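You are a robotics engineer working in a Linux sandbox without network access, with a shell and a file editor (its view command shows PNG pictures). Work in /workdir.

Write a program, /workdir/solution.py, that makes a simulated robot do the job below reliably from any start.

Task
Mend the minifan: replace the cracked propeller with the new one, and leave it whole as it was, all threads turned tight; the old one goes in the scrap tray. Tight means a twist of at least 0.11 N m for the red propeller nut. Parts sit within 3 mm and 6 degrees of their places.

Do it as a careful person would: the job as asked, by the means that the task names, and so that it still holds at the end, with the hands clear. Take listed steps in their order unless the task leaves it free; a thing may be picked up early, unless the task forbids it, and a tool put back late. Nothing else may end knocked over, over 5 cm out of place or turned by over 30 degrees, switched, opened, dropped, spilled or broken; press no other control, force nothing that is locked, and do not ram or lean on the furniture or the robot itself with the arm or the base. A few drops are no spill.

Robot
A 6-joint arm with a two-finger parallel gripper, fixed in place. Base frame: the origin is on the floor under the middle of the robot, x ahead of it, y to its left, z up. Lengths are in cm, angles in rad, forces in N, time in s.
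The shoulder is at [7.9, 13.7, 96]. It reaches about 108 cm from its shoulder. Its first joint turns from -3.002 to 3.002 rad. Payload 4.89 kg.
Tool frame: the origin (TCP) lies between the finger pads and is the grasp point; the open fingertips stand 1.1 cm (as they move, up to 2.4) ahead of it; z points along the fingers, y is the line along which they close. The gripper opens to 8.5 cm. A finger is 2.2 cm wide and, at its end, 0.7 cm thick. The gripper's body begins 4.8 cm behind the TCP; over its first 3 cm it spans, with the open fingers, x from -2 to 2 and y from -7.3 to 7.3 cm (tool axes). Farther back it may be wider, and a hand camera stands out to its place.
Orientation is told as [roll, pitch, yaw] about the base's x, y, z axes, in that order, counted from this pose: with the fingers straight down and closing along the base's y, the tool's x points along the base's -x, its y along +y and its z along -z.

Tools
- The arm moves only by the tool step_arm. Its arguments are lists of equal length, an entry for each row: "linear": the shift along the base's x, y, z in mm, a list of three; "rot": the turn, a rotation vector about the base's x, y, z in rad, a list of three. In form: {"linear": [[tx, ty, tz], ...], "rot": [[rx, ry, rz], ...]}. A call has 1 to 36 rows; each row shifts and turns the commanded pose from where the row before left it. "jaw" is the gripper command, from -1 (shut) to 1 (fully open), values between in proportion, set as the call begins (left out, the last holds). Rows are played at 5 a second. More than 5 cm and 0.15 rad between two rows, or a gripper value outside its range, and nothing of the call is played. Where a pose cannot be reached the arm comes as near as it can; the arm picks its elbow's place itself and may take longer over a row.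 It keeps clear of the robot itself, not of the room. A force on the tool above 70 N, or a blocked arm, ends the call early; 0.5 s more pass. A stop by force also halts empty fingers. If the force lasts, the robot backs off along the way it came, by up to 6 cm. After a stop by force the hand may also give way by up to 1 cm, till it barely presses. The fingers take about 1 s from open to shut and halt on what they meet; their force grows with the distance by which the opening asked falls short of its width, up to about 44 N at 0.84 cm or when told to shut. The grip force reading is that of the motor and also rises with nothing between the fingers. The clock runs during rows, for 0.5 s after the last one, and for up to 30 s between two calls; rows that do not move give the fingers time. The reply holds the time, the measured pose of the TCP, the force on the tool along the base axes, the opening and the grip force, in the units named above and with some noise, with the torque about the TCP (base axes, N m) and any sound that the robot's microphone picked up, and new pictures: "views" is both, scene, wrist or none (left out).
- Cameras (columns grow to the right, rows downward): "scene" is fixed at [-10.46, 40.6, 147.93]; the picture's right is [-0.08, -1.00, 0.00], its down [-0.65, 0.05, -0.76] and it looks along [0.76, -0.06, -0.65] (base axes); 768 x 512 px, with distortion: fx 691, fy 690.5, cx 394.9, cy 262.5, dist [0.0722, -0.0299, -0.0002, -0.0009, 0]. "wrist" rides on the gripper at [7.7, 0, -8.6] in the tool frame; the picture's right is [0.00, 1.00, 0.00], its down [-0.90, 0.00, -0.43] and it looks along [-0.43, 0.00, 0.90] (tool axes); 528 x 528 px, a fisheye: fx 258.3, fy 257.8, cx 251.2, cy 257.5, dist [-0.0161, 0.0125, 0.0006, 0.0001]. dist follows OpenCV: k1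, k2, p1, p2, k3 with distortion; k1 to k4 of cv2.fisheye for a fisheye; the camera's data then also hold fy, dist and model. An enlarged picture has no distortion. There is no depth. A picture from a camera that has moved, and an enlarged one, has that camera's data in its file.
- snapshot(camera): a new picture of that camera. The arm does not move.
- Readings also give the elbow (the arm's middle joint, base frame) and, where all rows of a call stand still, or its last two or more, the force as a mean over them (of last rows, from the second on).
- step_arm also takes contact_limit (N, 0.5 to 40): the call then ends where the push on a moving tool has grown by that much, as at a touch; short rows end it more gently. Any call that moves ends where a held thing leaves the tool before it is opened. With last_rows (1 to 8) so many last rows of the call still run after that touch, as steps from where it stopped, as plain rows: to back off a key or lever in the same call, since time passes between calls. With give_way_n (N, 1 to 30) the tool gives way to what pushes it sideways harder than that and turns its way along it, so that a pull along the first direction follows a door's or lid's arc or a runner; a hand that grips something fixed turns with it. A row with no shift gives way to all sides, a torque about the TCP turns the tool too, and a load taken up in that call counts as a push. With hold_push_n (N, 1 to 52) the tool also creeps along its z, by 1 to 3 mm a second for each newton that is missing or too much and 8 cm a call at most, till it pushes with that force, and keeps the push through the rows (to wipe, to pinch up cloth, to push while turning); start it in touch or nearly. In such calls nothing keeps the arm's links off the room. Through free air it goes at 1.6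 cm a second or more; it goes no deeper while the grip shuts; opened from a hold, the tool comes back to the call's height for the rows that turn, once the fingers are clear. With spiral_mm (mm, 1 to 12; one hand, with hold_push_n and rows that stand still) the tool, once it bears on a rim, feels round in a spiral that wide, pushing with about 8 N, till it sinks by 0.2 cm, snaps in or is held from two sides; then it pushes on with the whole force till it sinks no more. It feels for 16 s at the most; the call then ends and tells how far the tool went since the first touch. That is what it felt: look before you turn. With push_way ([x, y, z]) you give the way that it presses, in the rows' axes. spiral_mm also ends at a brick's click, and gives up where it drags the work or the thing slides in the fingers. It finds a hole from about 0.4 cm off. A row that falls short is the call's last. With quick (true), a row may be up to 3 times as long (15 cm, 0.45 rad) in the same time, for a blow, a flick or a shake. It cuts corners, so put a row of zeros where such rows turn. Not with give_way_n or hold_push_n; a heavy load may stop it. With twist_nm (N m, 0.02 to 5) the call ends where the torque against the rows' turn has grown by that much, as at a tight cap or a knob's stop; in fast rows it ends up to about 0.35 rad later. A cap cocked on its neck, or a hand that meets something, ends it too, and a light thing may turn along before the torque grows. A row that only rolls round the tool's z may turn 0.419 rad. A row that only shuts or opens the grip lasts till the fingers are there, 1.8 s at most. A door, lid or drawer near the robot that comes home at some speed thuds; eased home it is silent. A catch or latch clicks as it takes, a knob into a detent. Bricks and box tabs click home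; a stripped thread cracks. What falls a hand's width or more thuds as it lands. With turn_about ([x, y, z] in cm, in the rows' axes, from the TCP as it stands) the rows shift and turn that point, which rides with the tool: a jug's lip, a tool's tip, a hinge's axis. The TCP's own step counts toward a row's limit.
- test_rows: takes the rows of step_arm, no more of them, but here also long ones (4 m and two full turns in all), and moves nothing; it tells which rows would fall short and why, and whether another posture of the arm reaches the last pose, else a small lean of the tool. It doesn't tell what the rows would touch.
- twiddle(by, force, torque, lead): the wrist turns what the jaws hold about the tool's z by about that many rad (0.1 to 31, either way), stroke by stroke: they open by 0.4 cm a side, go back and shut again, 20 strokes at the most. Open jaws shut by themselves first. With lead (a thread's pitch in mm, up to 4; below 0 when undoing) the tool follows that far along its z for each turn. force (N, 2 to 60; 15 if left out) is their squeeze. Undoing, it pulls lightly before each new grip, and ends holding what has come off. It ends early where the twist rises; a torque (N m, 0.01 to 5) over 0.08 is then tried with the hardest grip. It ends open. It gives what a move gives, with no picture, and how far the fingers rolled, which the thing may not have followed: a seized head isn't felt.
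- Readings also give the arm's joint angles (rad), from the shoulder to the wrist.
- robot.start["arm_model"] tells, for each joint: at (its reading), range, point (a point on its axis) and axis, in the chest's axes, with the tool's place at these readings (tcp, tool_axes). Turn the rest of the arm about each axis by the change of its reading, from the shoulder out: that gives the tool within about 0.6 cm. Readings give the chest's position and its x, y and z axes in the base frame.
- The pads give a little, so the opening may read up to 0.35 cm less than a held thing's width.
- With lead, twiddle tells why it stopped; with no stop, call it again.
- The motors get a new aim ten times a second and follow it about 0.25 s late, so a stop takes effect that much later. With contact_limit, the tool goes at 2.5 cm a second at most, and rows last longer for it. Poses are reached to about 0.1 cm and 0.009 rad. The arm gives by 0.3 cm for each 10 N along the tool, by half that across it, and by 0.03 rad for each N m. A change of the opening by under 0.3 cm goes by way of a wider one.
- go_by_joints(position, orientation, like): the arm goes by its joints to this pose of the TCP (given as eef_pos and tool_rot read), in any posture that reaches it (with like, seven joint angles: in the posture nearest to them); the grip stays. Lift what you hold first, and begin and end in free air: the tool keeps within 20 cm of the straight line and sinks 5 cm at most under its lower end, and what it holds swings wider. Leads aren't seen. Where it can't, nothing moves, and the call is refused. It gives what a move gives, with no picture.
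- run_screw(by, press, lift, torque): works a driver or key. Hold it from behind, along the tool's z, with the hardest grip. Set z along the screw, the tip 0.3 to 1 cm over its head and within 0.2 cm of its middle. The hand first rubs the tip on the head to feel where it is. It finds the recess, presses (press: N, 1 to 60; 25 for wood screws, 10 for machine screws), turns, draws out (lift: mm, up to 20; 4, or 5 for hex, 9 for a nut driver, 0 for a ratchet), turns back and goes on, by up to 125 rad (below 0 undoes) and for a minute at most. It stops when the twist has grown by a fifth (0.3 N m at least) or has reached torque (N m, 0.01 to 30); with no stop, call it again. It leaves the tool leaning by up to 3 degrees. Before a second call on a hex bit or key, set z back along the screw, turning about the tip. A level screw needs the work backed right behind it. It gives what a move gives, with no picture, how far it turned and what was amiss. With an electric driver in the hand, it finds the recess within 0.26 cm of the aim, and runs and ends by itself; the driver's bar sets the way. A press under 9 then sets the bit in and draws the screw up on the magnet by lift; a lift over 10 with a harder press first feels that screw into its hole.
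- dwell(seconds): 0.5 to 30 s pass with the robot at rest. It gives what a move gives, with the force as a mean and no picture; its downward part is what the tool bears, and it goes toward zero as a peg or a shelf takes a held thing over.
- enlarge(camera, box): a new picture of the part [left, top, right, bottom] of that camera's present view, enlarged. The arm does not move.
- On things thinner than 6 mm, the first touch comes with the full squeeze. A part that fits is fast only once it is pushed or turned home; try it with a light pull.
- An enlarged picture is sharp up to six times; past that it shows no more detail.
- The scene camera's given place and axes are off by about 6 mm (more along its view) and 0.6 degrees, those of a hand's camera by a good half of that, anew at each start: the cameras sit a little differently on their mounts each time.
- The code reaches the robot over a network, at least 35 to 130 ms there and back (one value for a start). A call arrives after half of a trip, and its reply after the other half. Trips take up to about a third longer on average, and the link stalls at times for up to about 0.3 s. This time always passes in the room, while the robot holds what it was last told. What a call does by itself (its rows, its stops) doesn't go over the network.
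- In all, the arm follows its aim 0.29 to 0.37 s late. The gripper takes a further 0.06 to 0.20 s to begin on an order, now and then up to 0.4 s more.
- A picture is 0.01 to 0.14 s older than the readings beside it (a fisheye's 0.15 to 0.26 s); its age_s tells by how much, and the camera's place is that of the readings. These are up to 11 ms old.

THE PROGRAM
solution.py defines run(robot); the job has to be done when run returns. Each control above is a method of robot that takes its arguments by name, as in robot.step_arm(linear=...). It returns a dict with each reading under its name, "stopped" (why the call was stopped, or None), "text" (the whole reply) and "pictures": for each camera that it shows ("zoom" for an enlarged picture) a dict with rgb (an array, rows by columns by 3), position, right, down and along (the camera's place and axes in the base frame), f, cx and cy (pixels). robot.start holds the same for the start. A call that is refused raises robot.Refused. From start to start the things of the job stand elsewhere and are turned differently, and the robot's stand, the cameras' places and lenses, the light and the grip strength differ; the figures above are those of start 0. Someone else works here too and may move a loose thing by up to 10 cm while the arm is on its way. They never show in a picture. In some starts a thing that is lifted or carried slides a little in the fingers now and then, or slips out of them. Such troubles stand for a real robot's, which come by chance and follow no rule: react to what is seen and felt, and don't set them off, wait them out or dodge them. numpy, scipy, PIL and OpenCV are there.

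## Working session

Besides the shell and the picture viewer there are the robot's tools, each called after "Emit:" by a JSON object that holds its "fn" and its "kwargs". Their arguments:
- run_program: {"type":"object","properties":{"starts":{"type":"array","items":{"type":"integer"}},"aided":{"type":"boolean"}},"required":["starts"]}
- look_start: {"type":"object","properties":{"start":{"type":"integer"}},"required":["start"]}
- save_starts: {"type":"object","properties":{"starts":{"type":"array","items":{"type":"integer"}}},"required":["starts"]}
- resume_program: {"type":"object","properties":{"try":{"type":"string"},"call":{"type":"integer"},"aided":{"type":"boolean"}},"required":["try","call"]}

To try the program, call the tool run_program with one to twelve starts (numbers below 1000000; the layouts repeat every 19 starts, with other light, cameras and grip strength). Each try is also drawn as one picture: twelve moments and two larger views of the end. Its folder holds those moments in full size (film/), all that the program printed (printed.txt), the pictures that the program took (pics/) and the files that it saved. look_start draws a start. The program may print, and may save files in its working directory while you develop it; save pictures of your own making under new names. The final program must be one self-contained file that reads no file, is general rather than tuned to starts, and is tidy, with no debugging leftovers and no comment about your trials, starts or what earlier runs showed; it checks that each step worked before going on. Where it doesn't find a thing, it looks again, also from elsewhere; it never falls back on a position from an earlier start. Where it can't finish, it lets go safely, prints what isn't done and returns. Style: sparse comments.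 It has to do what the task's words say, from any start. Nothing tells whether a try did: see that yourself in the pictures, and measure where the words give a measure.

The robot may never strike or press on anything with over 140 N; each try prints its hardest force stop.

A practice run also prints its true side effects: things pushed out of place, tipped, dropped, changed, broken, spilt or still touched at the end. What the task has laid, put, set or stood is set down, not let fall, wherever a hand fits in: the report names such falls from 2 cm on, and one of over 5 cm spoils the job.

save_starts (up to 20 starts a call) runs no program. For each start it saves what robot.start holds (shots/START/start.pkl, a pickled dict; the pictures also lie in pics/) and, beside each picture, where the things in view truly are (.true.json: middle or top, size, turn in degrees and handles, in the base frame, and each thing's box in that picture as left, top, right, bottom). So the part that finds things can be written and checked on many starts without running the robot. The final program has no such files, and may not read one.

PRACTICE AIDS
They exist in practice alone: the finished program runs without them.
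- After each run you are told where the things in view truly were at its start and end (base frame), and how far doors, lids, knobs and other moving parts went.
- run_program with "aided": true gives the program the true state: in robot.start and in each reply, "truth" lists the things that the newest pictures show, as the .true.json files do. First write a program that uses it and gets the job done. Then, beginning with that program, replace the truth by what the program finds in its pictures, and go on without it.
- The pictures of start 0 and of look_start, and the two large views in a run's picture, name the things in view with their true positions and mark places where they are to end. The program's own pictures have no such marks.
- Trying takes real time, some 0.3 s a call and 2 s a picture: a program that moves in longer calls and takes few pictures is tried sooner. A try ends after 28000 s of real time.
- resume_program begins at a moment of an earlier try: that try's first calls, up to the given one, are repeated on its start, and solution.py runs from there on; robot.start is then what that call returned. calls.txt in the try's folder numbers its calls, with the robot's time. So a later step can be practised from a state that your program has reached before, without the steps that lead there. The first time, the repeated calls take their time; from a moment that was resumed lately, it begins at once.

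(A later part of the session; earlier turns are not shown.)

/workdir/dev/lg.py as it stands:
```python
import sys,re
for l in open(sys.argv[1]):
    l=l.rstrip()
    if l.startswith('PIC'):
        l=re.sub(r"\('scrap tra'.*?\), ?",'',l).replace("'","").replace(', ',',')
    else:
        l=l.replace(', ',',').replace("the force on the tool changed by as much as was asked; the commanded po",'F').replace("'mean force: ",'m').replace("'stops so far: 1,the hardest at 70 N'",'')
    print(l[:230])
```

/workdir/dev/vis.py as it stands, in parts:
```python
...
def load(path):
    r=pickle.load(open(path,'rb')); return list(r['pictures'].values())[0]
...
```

View /tmp/m1.png

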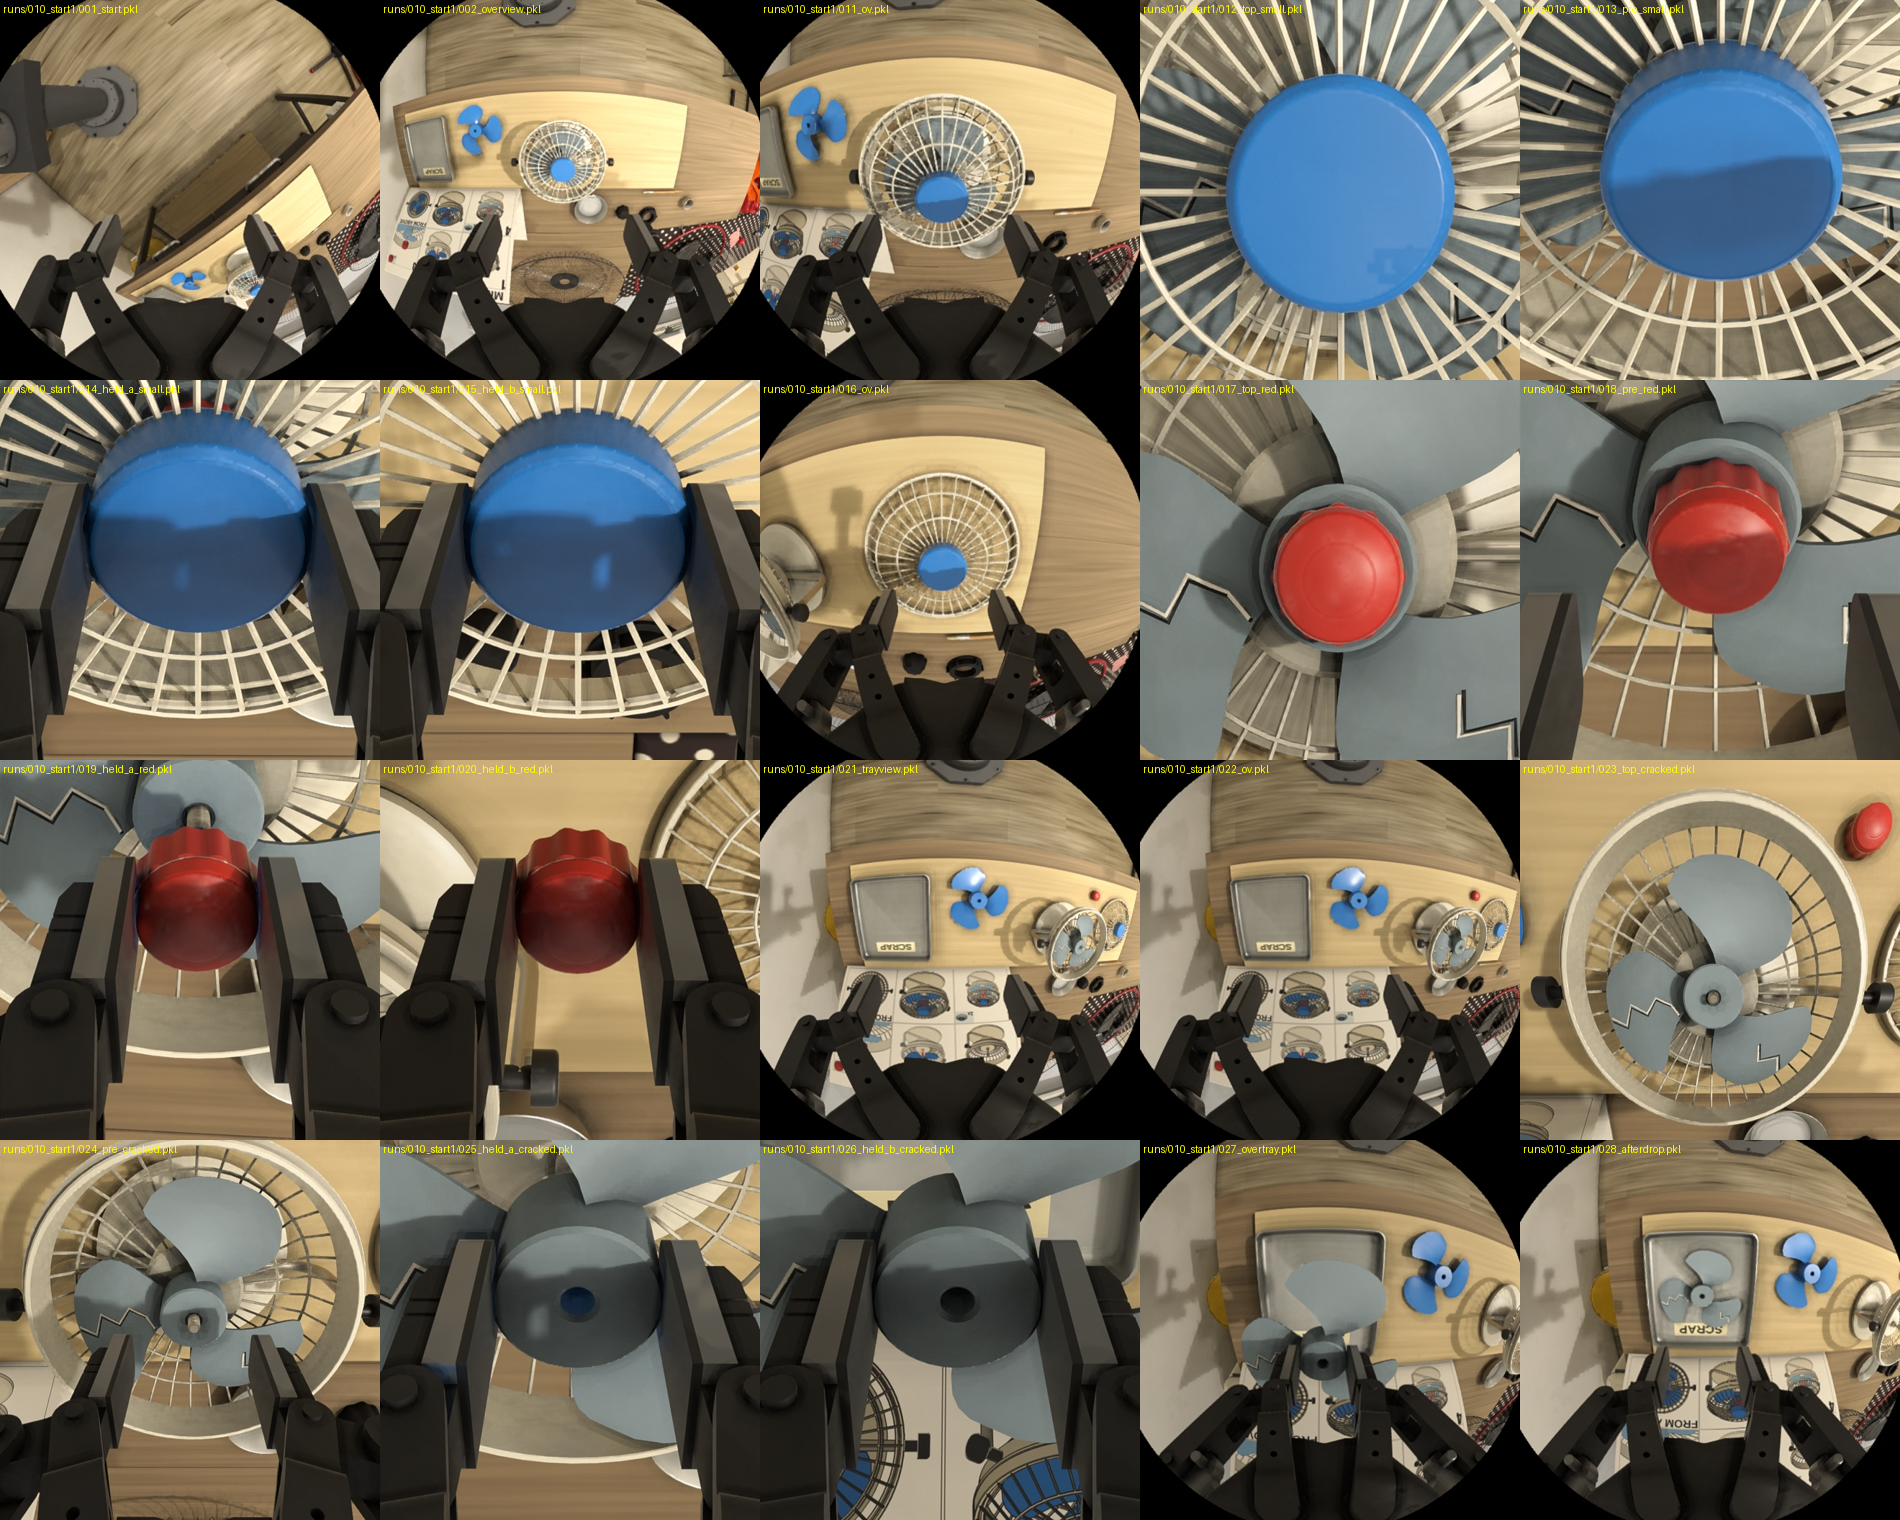

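View /tmp/m2.png

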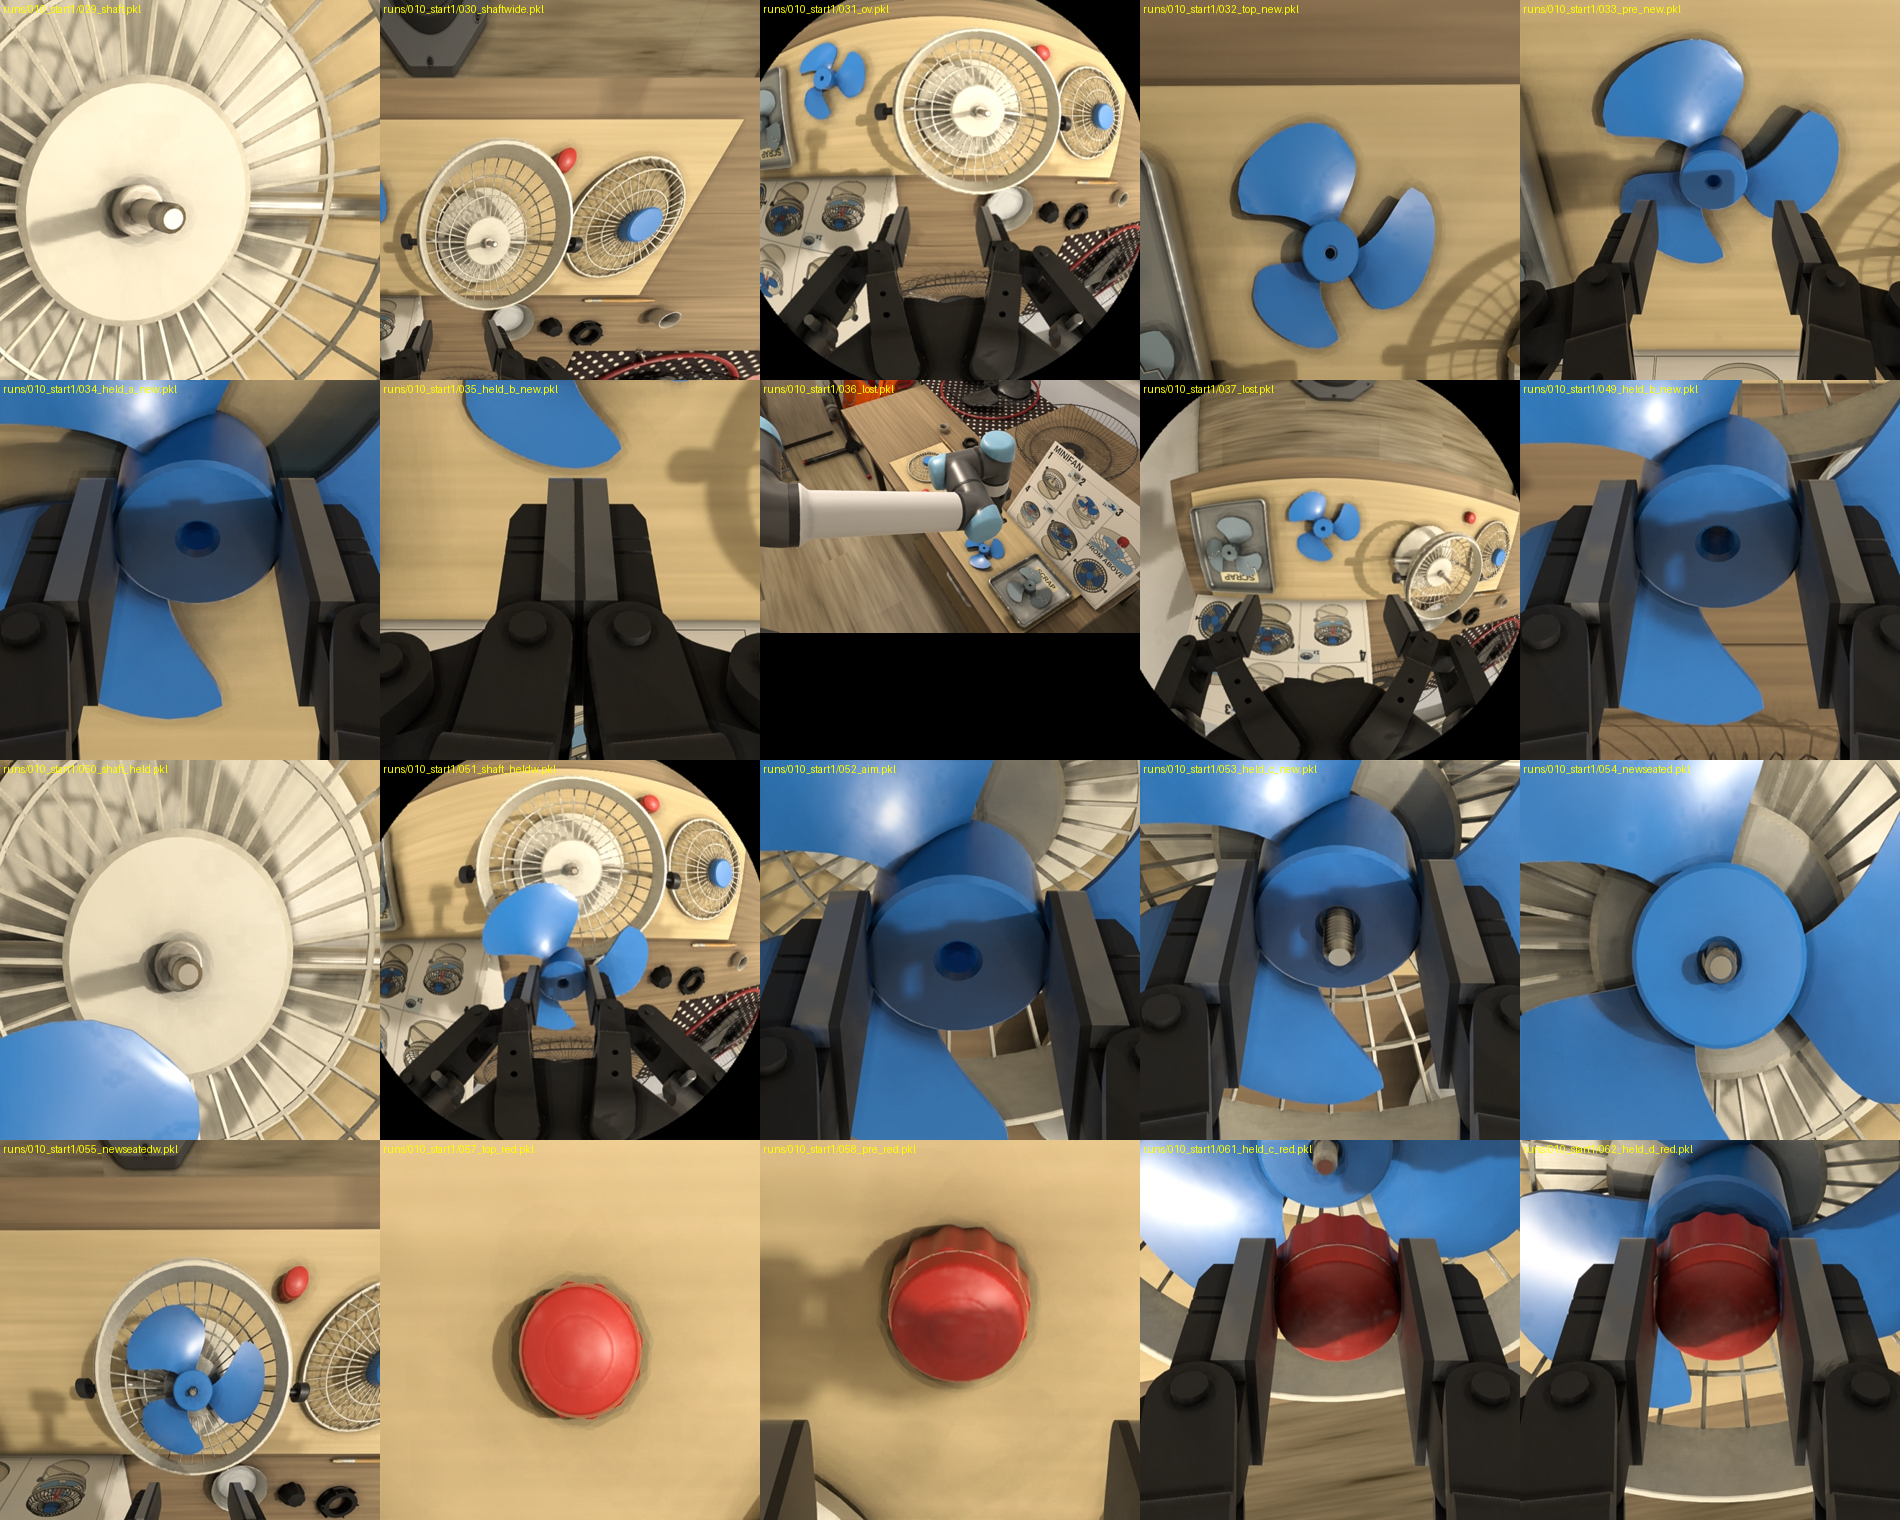

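View /workdir/start0/pics/000_scene.png

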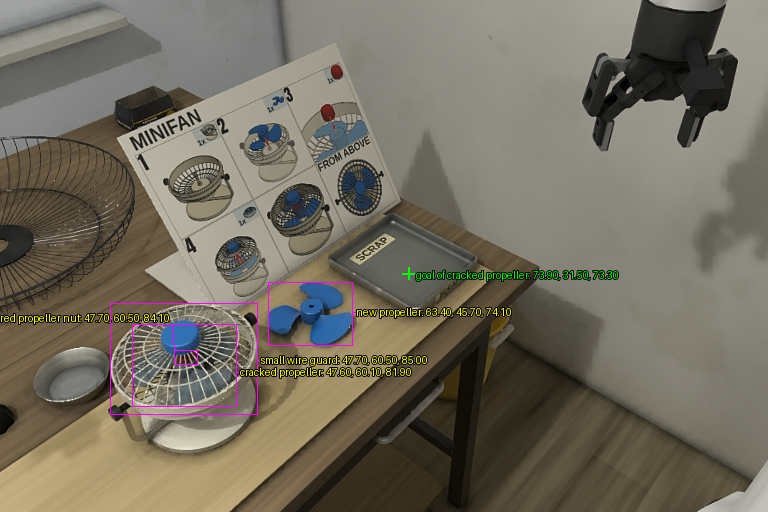

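```bash
cd /workdir; python - <<'E'
import pickle
from PIL import Image, ImageDraw
W=Image.new('RGB',(480*4,320*5))
for k in range(19):
    s=pickle.load(open(f'shots/{k}/start.pkl','rb'))
    i=Image.fromarray(s['pictures']['scene']['rgb']); print(k,i.size,s['pictures']['wrist']['rgb'].shape,s['eef_pos'],s['tool_rot'],s['pictures']['scene']['position'], round(s['pictures']['wrist']['f']))
    i.thumbnail((480,320)); W.paste(i,(480*(k%4),320*(k//4))); ImageDraw.Draw(W).text((480*(k%4)+3,320*(k//4)+3),str(k),fill=(255,255,0))
W.save('/tmp/m1.png')
print(s.keys()); print(s['arm_model']); print({k:v for k,v in s['pictures']['wrist'].items() if k!='rgb'})
E
```

```text
0 (768, 512) (528, 528, 3) [53.67, 6.93, 107.99] [0.0, 0.0, 0.0] [-10.46  40.6  147.93] 258
1 (768, 512) (528, 528, 3) [11.35, 48.93, 105.37] [0.0, 0.0, 0.0] [ 65.57  -4.38 163.72] 258
2 (768, 512) (528, 528, 3) [20.27, 53.11, 101.31] [0.0, 0.0, 0.0] [ 85.94 -14.38 152.23] 258
3 (768, 512) (528, 528, 3) [52.94, 18.42, 104.58] [0.0, 0.0, 0.0] [ 82.65 -23.11 139.  ] 258
4 (768, 512) (528, 528, 3) [26.0, 42.8, 110.01] [0.0, 0.0, 0.0] [ 59.82 -52.61 173.74] 258
5 (768, 512) (528, 528, 3) [9.32, 47.81, 102.65] [0.0, 0.0, 0.0] [ 69.04 -16.05 158.02] 258
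6 (768, 512) (528, 528, 3) [41.9, 41.77, 105.09] [0.0, 0.0, 0.0] [ 76.66 -10.25 159.46] 258
7 (768, 512) (528, 528, 3) [5.32, 49.24, 110.6] [0.0, 0.0, 0.0] [ 65.95 -28.67 139.29] 258
8 (768, 512) (528, 528, 3) [34.51, 32.14, 103.59] [0.0, 0.0, 0.0] [-11.37  66.71 138.4 ] 258
9 (768, 512) (528, 528, 3) [58.58, 6.04, 111.34] [0.0, -0.002, 0.0] [ -6.58  62.19 142.15] 258
10 (768, 512) (528, 528, 3) [26.85, 36.7, 107.16] [0.0, 0.0, 0.0] [-10.73  57.66 154.26] 258
11 (768, 512) (528, 528, 3) [56.03, 0.93, 105.4] [0.0, 0.0, 0.0] [ -3.31  57.27 155.31] 258
12 (768, 512) (528, 528, 3) [41.89, 47.48, 103.49] [0.0, 0.0, 0.0] [ 78.82   3.69 159.46] 258
13 (768, 512) (528, 528, 3) [25.52, 34.94, 102.06] [0.0, -0.002, 0.002] [ 84.28 -29.27 146.91] 258
14 (768, 512) (528, 528, 3) [40.3, 22.15, 102.28] [0.0, 0.0, 0.0] [ 82.14 -23.95 141.3 ] 258
15 (768, 512) (528, 528, 3) [38.2, 39.16, 106.68] [0.0, 0.0, 0.0] [ 73.64 -19.18 143.77] 258
16 (768, 512) (528, 528, 3) [14.68, 57.53, 103.06] [0.0, 0.0, 0.0] [ 72.49 -13.37 153.42] 258
17 (768, 512) (528, 528, 3) [35.17, 41.65, 110.24] [0.0, 0.0, 0.0] [ 74.93  -9.53 154.56] 258
18 (768, 512) (528, 528, 3) [36.31, 31.2, 106.84] [0.0, 0.0, 0.001] [ 92.19  -8.96 152.85] 258
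dict_keys(['stopped', 'text', 't', 'eef_pos', 'tool_rot', 'wrist_force', 'wrist_torque', 'width', 'grip_force', 'joint angles', 'elbow', 'chest position', 'chest axes', 'pictures', 'arm_model'])
{'at': [0.4866, -0.17069, 0.0, 1.9169, 1.7462, 1.5708, 0.4866], 'range': [[-2.96706, 2.96706], [-1.65806, 1.95477], [0.0, 0.0], [0.03491, 2.86234], [-1.15192, 4.76475], [-2.96706, 2.96706], [-3.05433, 3.05433]], 'point': [[6.0, 0.0, 0.0], [-0.45, 12.2, 0.0], [-0.45, 12.2, 0.0], [-0.71, -2.76, 41.88], [33.41, 15.29, 35.04], [27.47, 26.52, 35.04], [36.31, 31.2, 25.04]], 'axis': [[0.0, 0.0, 1.0], [-0.4677, 0.8839, 0.0], [0.0, 0.0, 0.0], [-0.4677, 0.8839, 0.0], [0.4677, -0.8839, 0.0], [-0.8839, -0.4677, -0.0001], [0.0, 0.0001, -1.0]], 'slides': [False, False, False, False, False, False, False], 'tcp': [36.31, 31.2, 10.84], 'tool_axes': [[-1.0, 0.0, 0.0], [0.0, 1.0, 0.0001], [0.0, 0.0001, -1.0]]}
{'position': array([ 28.59,  31.18, 115.58]), 'right': array([-3.0e-04,  1.0e+00,  1.2e-03]), 'down': array([ 9.032e-01, -2.000e-04,  4.293e-01]), 'along': array([ 0.4293,  0.0013, -0.9032]), 'f': 258.3, 'cx': 251.2, 'cy': 257.5, 'fy': 257.8, 'dist': array([-0.0161,  0.0125,  0.0006,  0.0001]), 'model': 'fisheye', 'age_s': 0.201}
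```

View /tmp/m1.png

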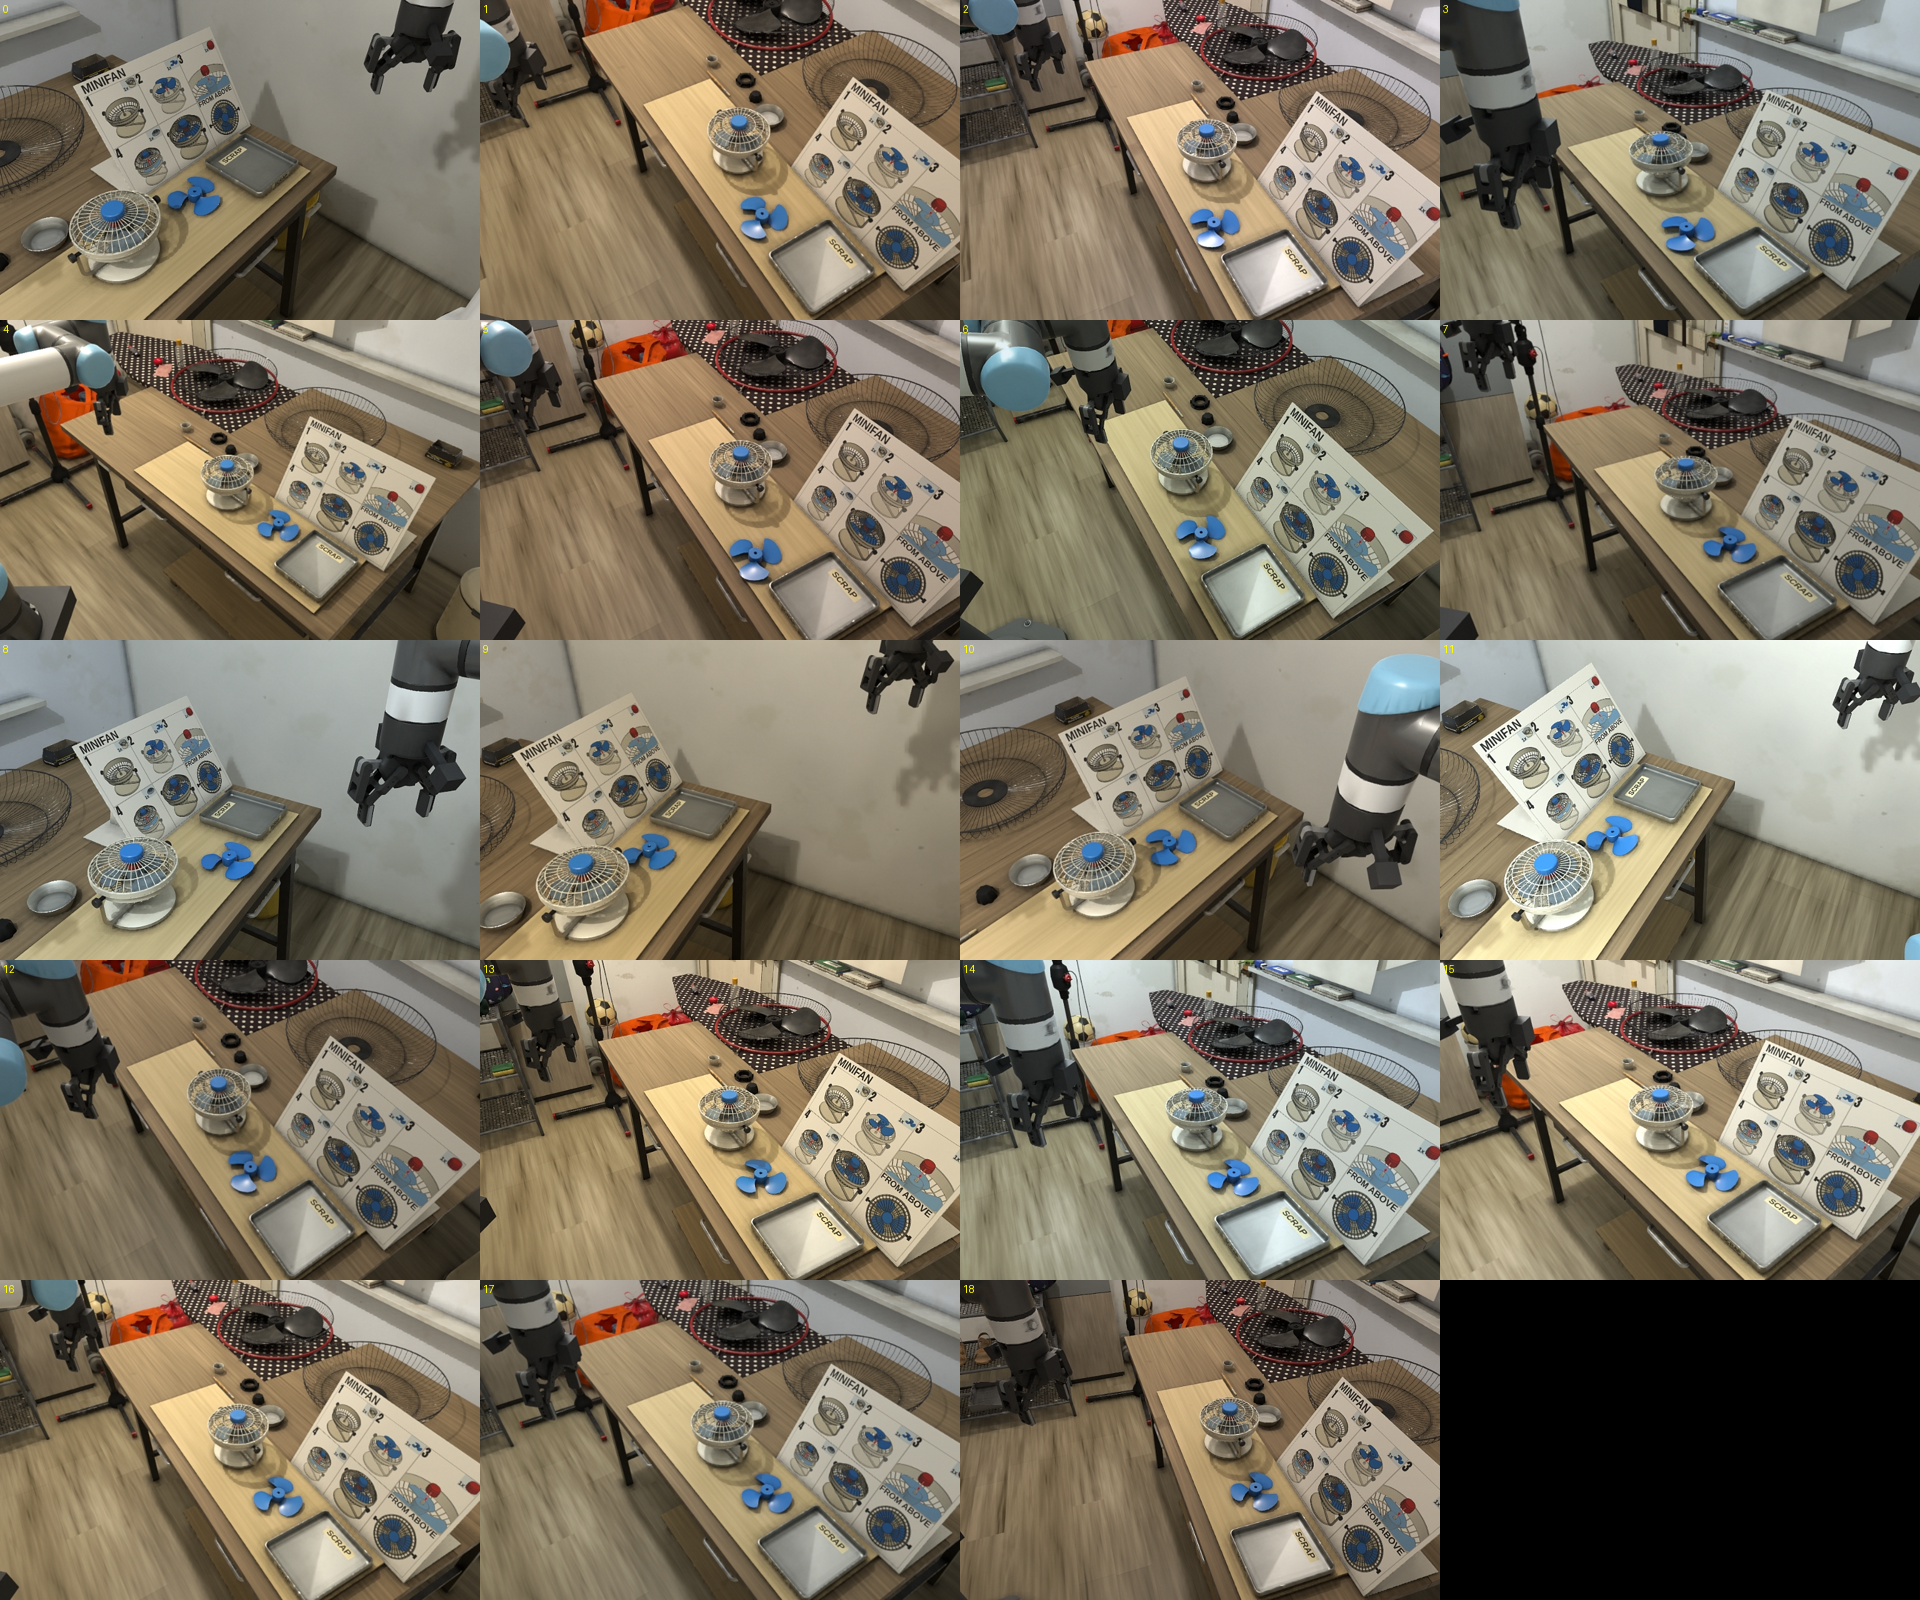

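```bash
cd /workdir; grep -n -E "HELD|LOST|left the tool|thud" runs/010_start1/printed.txt | cut -c1-260; echo; grep -n -E "HELD|LOST|left the tool|thud" runs/010_start2/printed.txt | cut -c1-200; grep -rhoE "stopped in row[^'\"]*" runs/*/ --include=*.txt | sed -E 's/[0-9]+/N/g' | sort | uniq -c | sort -rn | head; tail -5 runs/010_start1/calls.txt | cut -c1-300
```

```text
32:HELD small wire guard [-0.03 -0.06 -1.06] -45.0 0
37:HELD small wire guard [-0.15 -0.07 -1.02] -45.0 1
98:HELD red propeller nut [ 0.09  0.   -1.21] -120.0 1
103:HELD red propeller nut [ 0.08  0.07 -1.2 ] -124.0 1
126:HELD cracked propeller [-0.04 -0.01 -1.36] -46.0 0
131:HELD cracked propeller [-0.05 -0.01 -1.32] -46.0 1
155:HELD new propeller [-0.03 -0.08 -1.41] 116.0 0
156:go 207.8 [62.06, 51.8, 89.45] [0.0, 0.002, 0.785] F [-0.4, 0.7, 0.0] T [0.0, 0.0, 0.03] w 0.0 g 26.6 stopped in row 3: the held thing left the tool; the commanded pose is now the measured one []
159:HELD new propeller [ -0.07   0.14 -14.15] 129.0 0
160:LOST new propeller
177:HELD new propeller [ 0.02  0.02 -1.41] 128.0 0
178:go 225.7 [61.97, 51.71, 89.45] [0.002, 0.0, 0.786] F [0.1, 0.1, 0.6] T [-0.02, 0.0, 0.02] w 0.01 g 1.0  ['heard: thud']
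179:go 226.4 [61.98, 51.75, 89.45] [0.002, 0.002, 0.786] F [-0.3, 0.4, 0.5] T [0.02, 0.01, 0.0] w 0.01 g 24.5 stopped in row 1: the held thing left the tool; the commanded pose is now the measured one ['mean force: [-0.4, -0.36, -0.03]']
181:HELD new propeller [  0.07  -0.09 -14.15] 122.0 0
182:LOST new propeller
202:HELD new propeller [ 0.01 -0.02 -1.45] 122.0 0
207:HELD new propeller [-0.03  0.03 -1.25] 121.0 1
216:HELD new propeller [ 0.02  0.05 -1.43] 121.0 0
234:HELD red propeller nut [ 0.04  0.03 -0.95] -124.0 0
239:HELD red propeller nut [ 0.08  0.05 -0.97] -124.0 0
243:HELD red propeller nut [-0.07 -0.06 -0.99] 42.0 0
249:HELD red propeller nut [-0.03 -0.03 -0.95] 43.0 1
304:HELD small wire guard [-0.01  0.04 -0.96] -44.0 0
309:HELD small wire guard [-0.02  0.03 -0.83] -44.0 0

34:HELD small wire guard [-0.02  0.03 -0.98] -45.0 0
39:HELD small wire guard [ 0.    0.04 -0.91] -45.0 1
100:HELD red propeller nut [ 0.03  0.03 -0.87] -122.0 1
105:HELD red propeller nut [ 0.    0.01 -0.95] -119.0 0
130:HELD cracked propeller [-0.06 -0.1  -1.47] -42.0 0
135:HELD cracked propeller [-0.03 -0.07 -1.48] -43.0 0
158:HELD new propeller [ 0.01  0.03 -1.54] 141.0 0
163:HELD new propeller [-0.01 -0.01 -1.5 ] 143.0 0
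172:HELD new propeller [ 0.04  0.08 -1.57] 143.0 0
190:HELD red propeller nut [ 0.01  0.02 -0.96] -119.0 0
195:HELD red propeller nut [-0.02 -0.08 -0.56] -120.0 0
199:HELD red propeller nut [-0.02  0.05 -0.61] 37.0 0
204:HELD red propeller nut [ 0.01  0.07 -0.62] 37.0 0
269:HELD small wire guard [ 0.03 -0.02 -0.95] -45.0 0
274:HELD small wire guard [-0.04 -0.03 -0.84] -45.0 0
     20 stopped in row N: the force on the tool changed by as much as was asked; the commanded pos []
     10 stopped in row N: the force on the tool changed by as much as was asked; the commanded pose now lies on the row
      3 stopped in row N: the force on the tool changed by as much as was asked; the commanded po [
      2 stopped in row N: the force on the tool changed by as much as was asked; the commanded po []
      1 stopped in row N: the torque grew by the amount asked; the commanded pose is now the meas []
      1 stopped in row N: the torque grew by the amount asked; the commanded pose is now the meas [
      1 stopped in row N: the held thing left the tool; the commanded pose is now the measured one []
      1 stopped in row N: the held thing left the tool; the commanded pose is now the measured one [
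      1 stopped in row N: the force on the tool passed its limit at N N (the readings are from af [
295 409.2 s step_arm
296 409.2 s snapshot
297 410.6 s step_arm
298 412.1 s step_arm
299 412.2 s snapshot
```

```bash
cd /workdir; python dev/lg.py runs/010_start2/printed.txt | tail -95 | cut -c1-170
```

```text
HELD red propeller nut [ 0.01  0.02 -0.96] -119.0 0
go 230.9 [43.45,64.71,89.22] [0.003,0.002,0.787] F [0.3,1.0,0.5] T [-0.01,-0.01,0.02] w 2.56 g 25.9  []
go 232.3 [58.24,64.98,88.9] [-0.002,0.0,0.78] F [-0.2,0.0,0.2] T [-0.03,0.01,0.01] w 2.56 g 25.9  []
go 233.2 [58.22,64.98,88.86] [-0.002,-0.002,0.78] F [-0.1,-0.1,-0.4] T [-0.03,0.03,0.02] w 2.56 g 25.8  [m[-0.05,-0.09,0.02]',]
PIC 46 held_b_red [(new prope,[58.0,65.5,81.9],155.0,0),(red prope,[58.2,64.9,87.3],-120.0,0),(small wir,[40.5,79.0,75.1],-45.0,0),(cracked p,[84.3,34.7,74.5],-43.0,0),(d
HELD red propeller nut [-0.02 -0.08 -0.56] -120.0 0
spin 235.5 [58.12,65.26,88.92] [-0.003,0.005,-2.751] F [0.6,0.2,0.0] T [-0.04,-0.01,0.02] w 2.56 g 26.5  []
go 236.4 [58.12,65.25,88.91] [-0.003,0.005,-2.753] F [0.0,-0.2,-0.2] T [0.01,0.02,-0.01] w 2.56 g 26.1  [m[0.29,0.23,-0.36]',]
PIC 47 held_c_red [(new prope,[58.0,65.5,81.9],155.0,0),(red prope,[58.1,65.3,87.4],37.0,0),(small wir,[40.5,79.0,75.1],-45.0,0),(cracked p,[84.3,34.7,74.5],-43.0,0),(des
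HELD red propeller nut [-0.02  0.05 -0.61] 37.0 0
go 237.6 [58.18,65.08,87.44] [-0.003,0.005,-2.753] F [-0.3,0.2,0.2] T [0.02,0.0,0.0] w 2.56 g 25.5  []
go 241.0 [58.08,65.12,86.22] [-0.004,0.007,-2.753] F [0.9,0.9,-0.3] T [-0.02,-0.03,0.0] w 2.56 g 25.7 stopped in row 14: F []
go 241.9 [58.09,65.13,86.22] [0.0,0.0,-2.753] F [0.8,-0.5,-0.9] T [0.13,0.01,-0.01] w 2.56 g 25.8  [m[-0.01,0.09,-0.76]',]
PIC 48 held_d_red [(new prope,[58.0,65.5,81.9],155.0,0),(red prope,[58.1,65.2,84.7],37.0,0),(small wir,[40.5,79.0,75.1],-45.0,0),(cracked p,[84.3,34.7,74.5],-43.0,0),(des
HELD red propeller nut [ 0.01  0.07 -0.62] 37.0 0
spin 245.4 [58.09,65.14,86.12] [0.0,-0.002,-2.068] F [-1.1,2.9,0.7] T [0.16,0.09,0.04] w 2.56 g 25.2  []
jaw 246.7 [58.12,65.04,86.14] [0.0,-0.002,-2.068] F [0.2,0.0,0.0] T [0.0,-0.01,0.0] w 4.24 g 0.0  [m[0.28,0.78,-0.14]',]
spin 250.5 [57.99,65.1,86.1] [0.003,0.002,-2.746] F [-0.1,0.9,-0.3] T [-0.01,0.01,0.0] w 4.24 g 0.0  []
jaw 251.8 [57.99,65.11,86.11] [0.003,0.002,-2.747] F [-0.5,0.3,-0.1] T [-0.03,-0.02,0.01] w 2.56 g 25.4  [m[-0.03,0.3,-0.04]',]
spin 255.2 [58.04,65.04,86.04] [0.002,-0.002,-2.066] F [0.9,0.6,3.2] T [0.07,0.17,-0.01] w 2.56 g 25.7  []
jaw 256.5 [58.04,65.05,85.92] [0.004,-0.002,-2.068] F [-0.2,-0.6,0.5] T [0.01,0.01,-0.02] w 4.2 g 0.1  [m[0.09,0.08,0.85]',]
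spin 260.2 [58.07,65.16,85.98] [0.002,0.003,-2.744] F [0.7,-0.1,0.0] T [0.02,0.01,-0.02] w 4.2 g 0.0  []
jaw 262.3 [58.08,65.14,85.98] [0.002,0.004,-2.745] F [0.3,-0.9,0.2] T [0.01,0.0,-0.03] w 2.58 g 25.5  [m[0.0,-0.23,0.07]',]
spin 265.8 [58.11,65.16,85.92] [0.004,-0.003,-2.065] F [-3.4,-1.8,2.4] T [-0.01,0.23,0.02] w 2.58 g 26.1  []
jaw 267.4 [58.11,65.16,85.93] [0.004,-0.004,-2.066] F [-0.3,-0.9,0.6] T [0.01,-0.01,0.0] w 4.17 g 0.2  [m[0.0,0.05,0.11]',]
spin 271.1 [58.03,65.09,85.75] [0.007,0.003,-2.742] F [0.2,0.4,0.7] T [0.04,-0.02,-0.03] w 4.17 g 0.0  []
jaw 272.4 [58.03,65.1,85.77] [0.009,0.003,-2.744] F [0.2,0.7,0.7] T [0.03,-0.01,-0.01] w 2.54 g 25.7  [m[-0.02,0.06,-0.1]',]
spin 275.9 [58.09,65.03,85.68] [0.004,-0.009,-2.065] F [-0.3,-2.4,0.6] T [-0.04,0.19,0.04] w 2.54 g 25.2  []
jaw 277.1 [58.05,65.11,85.64] [0.011,-0.004,-2.065] F [0.3,-0.4,-0.5] T [0.03,-0.01,0.02] w 4.25 g 0.1  [m[0.59,-0.63,-0.02]',]
spin 280.8 [58.13,65.11,85.68] [0.009,0.005,-2.738] F [-1.1,-0.3,0.6] T [-0.01,0.0,-0.01] w 4.25 g 0.1  []
jaw 282.1 [58.15,65.07,85.68] [0.009,0.005,-2.738] F [0.3,-0.6,0.3] T [-0.01,-0.01,0.03] w 2.54 g 25.6  [m[0.63,-0.76,0.32]',]
spin 285.6 [58.15,65.1,85.6] [0.004,-0.005,-2.058] F [0.8,-0.9,-0.3] T [0.01,0.18,0.05] w 2.54 g 25.7  []
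jaw 287.2 [58.14,65.07,85.57] [0.01,0.002,-2.058] F [-0.4,0.5,-0.6] T [0.0,-0.01,0.02] w 4.14 g 0.0  [m[0.47,0.1,-0.06]',]
spin 290.7 [58.12,65.17,85.46] [0.005,0.003,-2.744] F [0.4,0.6,-0.5] T [-0.01,-0.02,-0.01] w 4.14 g 0.1  []
jaw 292.0 [58.14,65.1,85.52] [0.007,0.002,-2.745] F [1.6,-2.6,0.5] T [-0.05,0.01,0.03] w 2.61 g 25.9  [m[0.49,-1.83,0.23]',]
spin 298.9 [58.16,65.09,85.47] [-0.004,0.0,-0.334] F [0.3,-0.6,0.5] T [0.04,-0.01,-0.08] w 2.61 g 25.8 stopped in row 26: the torque grew by the amount asked; the command
PIC 49 stop [(new prope,[58.5,65.1,81.9],61.0,0),(red prope,[58.2,65.1,84.2],11.0,0),(small wir,[40.5,79.0,75.1],-45.0,0),(cracked p,[84.3,34.7,74.5],-43.0,0),(desk mini,
spin 300.1 [58.15,65.08,85.48] [-0.003,0.0,-0.353] F [2.3,2.7,0.6] T [-0.14,0.06,0.04] w 2.61 g 25.6  []
spin 301.2 [58.15,65.08,85.48] [-0.002,0.002,-0.377] F [-0.3,3.1,2.3] T [0.07,0.03,0.09] w 2.61 g 26.2  []
spin 302.2 [58.15,65.07,85.48] [0.0,0.002,-0.403] F [0.1,2.5,0.9] T [0.02,0.0,0.02] w 2.61 g 25.4  []
spin 303.3 [58.15,65.07,85.48] [0.0,0.002,-0.429] F [1.0,0.2,0.5] T [0.01,0.01,0.04] w 2.61 g 26.4  []
spin 304.4 [58.15,65.07,85.48] [0.0,0.002,-0.452] F [0.8,-0.7,0.3] T [0.04,0.02,0.01] w 2.61 g 26.0  []
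spin 305.5 [58.15,65.07,85.49] [0.0,0.002,-0.478] F [0.9,-0.1,0.0] T [-0.02,0.03,-0.03] w 2.61 g 25.9  []
spin 306.6 [58.16,65.08,85.49] [0.0,0.003,-0.501] F [-2.4,-1.9,0.3] T [0.02,0.0,0.06] w 2.61 g 25.8  []
spin 307.6 [58.17,65.08,85.49] [0.0,0.004,-0.529] F [-3.9,-1.4,0.3] T [0.04,-0.04,0.03] w 2.61 g 26.4  []
spin 308.7 [58.16,65.08,85.49] [0.0,0.004,-0.55] F [0.0,0.5,-0.3] T [0.02,-0.02,0.02] w 2.61 g 25.6  []
spin 309.8 [58.16,65.08,85.49] [0.0,0.0,-0.576] F [-0.1,0.2,-0.2] T [0.21,-0.02,0.01] w 2.61 g 25.9  []
spin 310.9 [58.16,65.08,85.49] [0.0,0.0,-0.602] F [0.1,0.0,-0.5] T [0.02,0.03,0.03] w 2.61 g 25.5  []
spin 311.9 [58.16,65.08,85.49] [0.0,0.0,-0.628] F [0.4,-0.2,-1.0] T [-0.02,-0.01,0.01] w 2.61 g 25.5  []
spin 313.9 [58.16,65.09,85.49] [0.0,0.0,-0.65] F [-0.3,-0.3,-0.9] T [-0.01,0.01,0.0] w 2.61 g 25.8  []
spin 315.0 [58.16,65.09,85.49] [-0.001,0.0,-0.675] F [0.3,-0.1,0.2] T [0.03,0.01,0.03] w 2.61 g 25.9  []
spin 316.0 [58.16,65.09,85.49] [-0.002,0.0,-0.703] F [0.1,0.3,-0.5] T [0.0,0.02,0.04] w 2.61 g 25.4  []
spin 317.1 [58.16,65.09,85.49] [-0.002,0.0,-0.73] F [-0.4,-0.9,0.1] T [-0.01,-0.01,0.02] w 2.61 g 26.0  []
spin 318.2 [58.16,65.09,85.49] [-0.001,0.0,-0.756] F [0.6,-0.4,0.1] T [-0.01,0.05,0.02] w 2.61 g 25.8  []
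spin 319.3 [58.17,65.09,85.49] [-0.002,0.0,-0.779] F [1.3,-0.7,0.7] T [-0.03,0.0,0.03] w 2.61 g 25.5  []
spin 320.4 [58.17,65.09,85.49] [-0.003,0.0,-0.799] F [-0.1,0.1,0.4] T [-0.01,-0.01,0.04] w 2.61 g 25.9  []
spin 321.4 [58.18,65.11,85.49] [-0.004,0.0,-0.827] F [-3.6,-2.4,0.4] T [-0.04,0.01,0.05] w 2.61 g 25.8  []
spin 322.5 [58.17,65.11,85.49] [-0.003,0.0,-0.853] F [0.1,-1.3,-0.4] T [0.04,0.01,0.02] w 2.61 g 25.8  []
spin 323.6 [58.17,65.1,85.49] [-0.002,0.002,-0.879] F [-0.6,2.7,-0.4] T [0.05,-0.01,0.01] w 2.61 g 26.0  []
spin 324.7 [58.17,65.09,85.48] [0.0,0.002,-0.902] F [-0.3,3.9,0.2] T [-0.04,0.02,0.01] w 2.61 g 26.0  []
spin 325.8 [58.17,65.08,85.48] [0.002,0.004,-0.922] F [0.5,3.4,-0.3] T [0.04,-0.04,0.06] w 2.61 g 25.2  []
spin 326.8 [58.17,65.08,85.48] [0.004,0.004,-0.95] F [3.4,1.9,0.5] T [-0.01,-0.01,0.02] w 2.61 g 25.5  []
jaw 329.0 [58.09,65.04,85.56] [-0.005,0.005,-0.949] F [0.2,-0.4,0.1] T [0.0,0.0,0.01] w 4.19 g 0.1  [m[0.21,0.16,-0.37]',]
go 330.1 [58.11,65.13,91.54] [-0.005,0.005,-0.949] F [-0.1,-0.9,-0.5] T [-0.01,0.01,0.01] w 4.19 g 0.1  []
spin 331.7 [58.23,65.15,91.49] [0.009,0.003,0.735] F [0.2,0.1,0.3] T [0.0,-0.02,0.02] w 4.19 g 0.0  []
PIC 50 ov [(new prope,[58.5,64.9,81.9],26.0,0),(red prope,[58.2,65.1,84.2],-24.0,0),(small wir,[40.5,79.0,75.1],-45.0,0),(cracked p,[84.3,34.6,74.5],-43.0,0),(desk mini,[
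go 332.7 [58.14,65.11,92.99] [0.007,0.004,0.731] F [-0.4,0.1,0.5] T [-0.01,-0.03,0.02] w 4.19 g 0.0  []
go 334.5 [40.43,78.93,93.25] [0.0,-0.003,0.785] F [0.2,0.3,-0.1] T [0.01,-0.02,0.02] w 4.19 g 0.0  []
go 335.9 [44.51,83.02,86.81] [0.002,-0.007,0.785] F [0.2,0.8,0.2] T [-0.01,-0.02,0.02] w 4.19 g 0.0  ['out of reach,approached as far as the arm can: row 3 (row 3: joint 
PIC 51 top_small [(new prope,[58.5,64.9,81.9],26.0,0),(red prope,[58.2,65.1,84.2],-24.0,0),(small wir,[40.5,79.0,75.1],-45.0,0),(cracked p,[84.3,34.6,74.5],-43.0,0),(desk
go 337.6 [40.43,79.1,81.78] [0.002,-0.004,0.786] F [-0.3,-0.6,0.5] T [0.03,-0.02,-0.01] w 6.48 g 0.0  [m[0.0,-0.2,-0.73]',]
PIC 52 pre_small [(new prope,[58.5,64.9,81.9],26.0,0),(red prope,[58.2,65.1,84.2],-24.0,0),(small wir,[40.5,79.0,75.1],-45.0,0),(cracked p,[84.3,34.6,74.5],-43.0,0),(desk
go 339.8 [40.68,79.07,78.2] [-0.007,0.002,0.786] F [-0.2,-0.3,0.2] T [0.0,0.0,0.01] w 6.48 g 0.1  []
go 340.9 [40.62,78.92,78.2] [0.002,-0.002,0.785] F [-1.2,-1.1,-0.1] T [0.02,-0.03,-0.04] w 6.48 g 0.1  []
go 342.0 [40.38,78.96,78.32] [0.002,-0.002,0.785] F [-0.4,-0.6,-0.6] T [0.02,-0.01,0.01] w 6.48 g 0.1  []
go 343.0 [40.49,79.03,78.22] [0.002,-0.002,0.785] F [0.2,-0.1,-0.5] T [-0.01,0.02,0.04] w 6.48 g 0.1  []
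jaw 345.1 [40.48,79.02,78.25] [0.004,0.004,0.785] F [0.3,-0.3,1.0] T [-0.12,-0.11,-0.02] w 4.41 g 25.7  [m[0.01,-0.05,-0.07]',]
go 346.0 [40.47,79.02,78.25] [0.004,0.004,0.785] F [0.9,0.3,0.9] T [0.02,0.0,-0.04] w 4.41 g 26.1  [m[0.12,-0.36,0.18]',]
PIC 53 held_a_small [(new prope,[58.5,64.9,81.9],26.0,0),(red prope,[58.2,65.1,84.2],-24.0,0),(small wir,[40.5,79.0,75.1],-45.0,0),(cracked p,[84.3,34.6,74.5],-43.0,0),(d
HELD small wire guard [ 0.03 -0.02 -0.95] -45.0 0
go 347.6 [40.35,78.7,91.49] [0.004,0.004,0.785] F [0.0,0.3,-0.8] T [0.01,0.0,0.02] w 4.41 g 25.2  []
go 349.5 [59.35,73.02,91.37] [0.002,-0.005,0.785] F [0.1,0.1,-1.5] T [-0.02,0.01,0.0] w 4.41 g 25.8  ['out of reach,approached as far as the arm can: row 5 (row 5: joint 
go 350.3 [59.34,73.03,91.34] [0.002,-0.005,0.785] F [0.4,-0.2,-0.8] T [-0.02,-0.02,-0.04] w 4.41 g 25.9  [m[0.14,0.08,-0.66]',]
PIC 54 held_b_small [(new prope,[58.5,64.9,81.9],26.0,0),(red prope,[58.2,65.1,84.2],-24.0,0),(small wir,[59.3,73.0,88.2],-45.0,0),(cracked p,[84.3,34.6,74.5],-43.0,0),(d
HELD small wire guard [-0.04 -0.03 -0.84] -45.0 0
PIC 55 fan_held [(new prope,[58.5,64.9,81.9],26.0,0),(red prope,[58.2,65.1,84.2],-24.0,0),(small wir,[59.3,73.0,88.2],-45.0,0),(cracked p,[84.3,34.6,74.5],-43.0,0),(desk 
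go 351.8 [57.97,64.96,91.48] [0.002,-0.005,0.785] F [-0.3,-1.1,0.7] T [0.0,0.0,-0.04] w 4.41 g 26.0  []
go 352.9 [58.25,65.2,89.76] [-0.007,0.0,0.785] F [0.5,-0.4,-1.5] T [0.0,-0.02,-0.02] w 4.41 g 25.4  []
go 353.9 [58.28,65.09,89.85] [0.005,0.004,0.785] F [1.0,0.1,-1.0] T [0.01,0.04,-0.01] w 4.41 g 25.2  []
PIC 56 guard_aim [(new prope,[58.5,64.9,81.9],26.0,0),(red prope,[58.2,65.1,84.2],-24.0,0),(small wir,[58.2,65.1,86.7],-45.0,0),(cracked p,[84.3,34.6,74.5],-43.0,0),(desk
go 358.4 [58.19,65.04,88.17] [0.003,0.002,0.785] F [0.9,0.2,0.6] T [-0.02,-0.02,-0.01] w 4.41 g 26.1 stopped in row 17: F ['heard: snap',]
PIC 57 guard_seated [(new prope,[58.5,64.9,81.9],26.0,0),(red prope,[58.2,65.1,84.2],-24.0,0),(small wir,[58.2,65.1,85.0],-45.0,0),(cracked p,[84.3,34.6,74.5],-43.0,0),(d
jaw 359.7 [58.19,65.04,88.17] [0.003,0.002,0.785] F [0.7,0.2,0.3] T [0.01,-0.02,-0.03] w 6.48 g 0.1  [m[0.04,-0.13,0.04]',]
go 361.0 [58.33,65.21,98.1] [0.003,0.002,0.785] F [0.7,-0.3,-0.6] T [0.03,-0.03,0.0] w 6.48 g 0.1  []
PIC 58 end [(new prope,[58.5,64.9,81.9],26.0,0),(red prope,[58.2,65.1,84.2],-24.0,0),(small wir,[58.2,65.1,85.0],-45.0,0),(cracked p,[84.3,34.6,74.5],-43.0,0),(desk mini,
```

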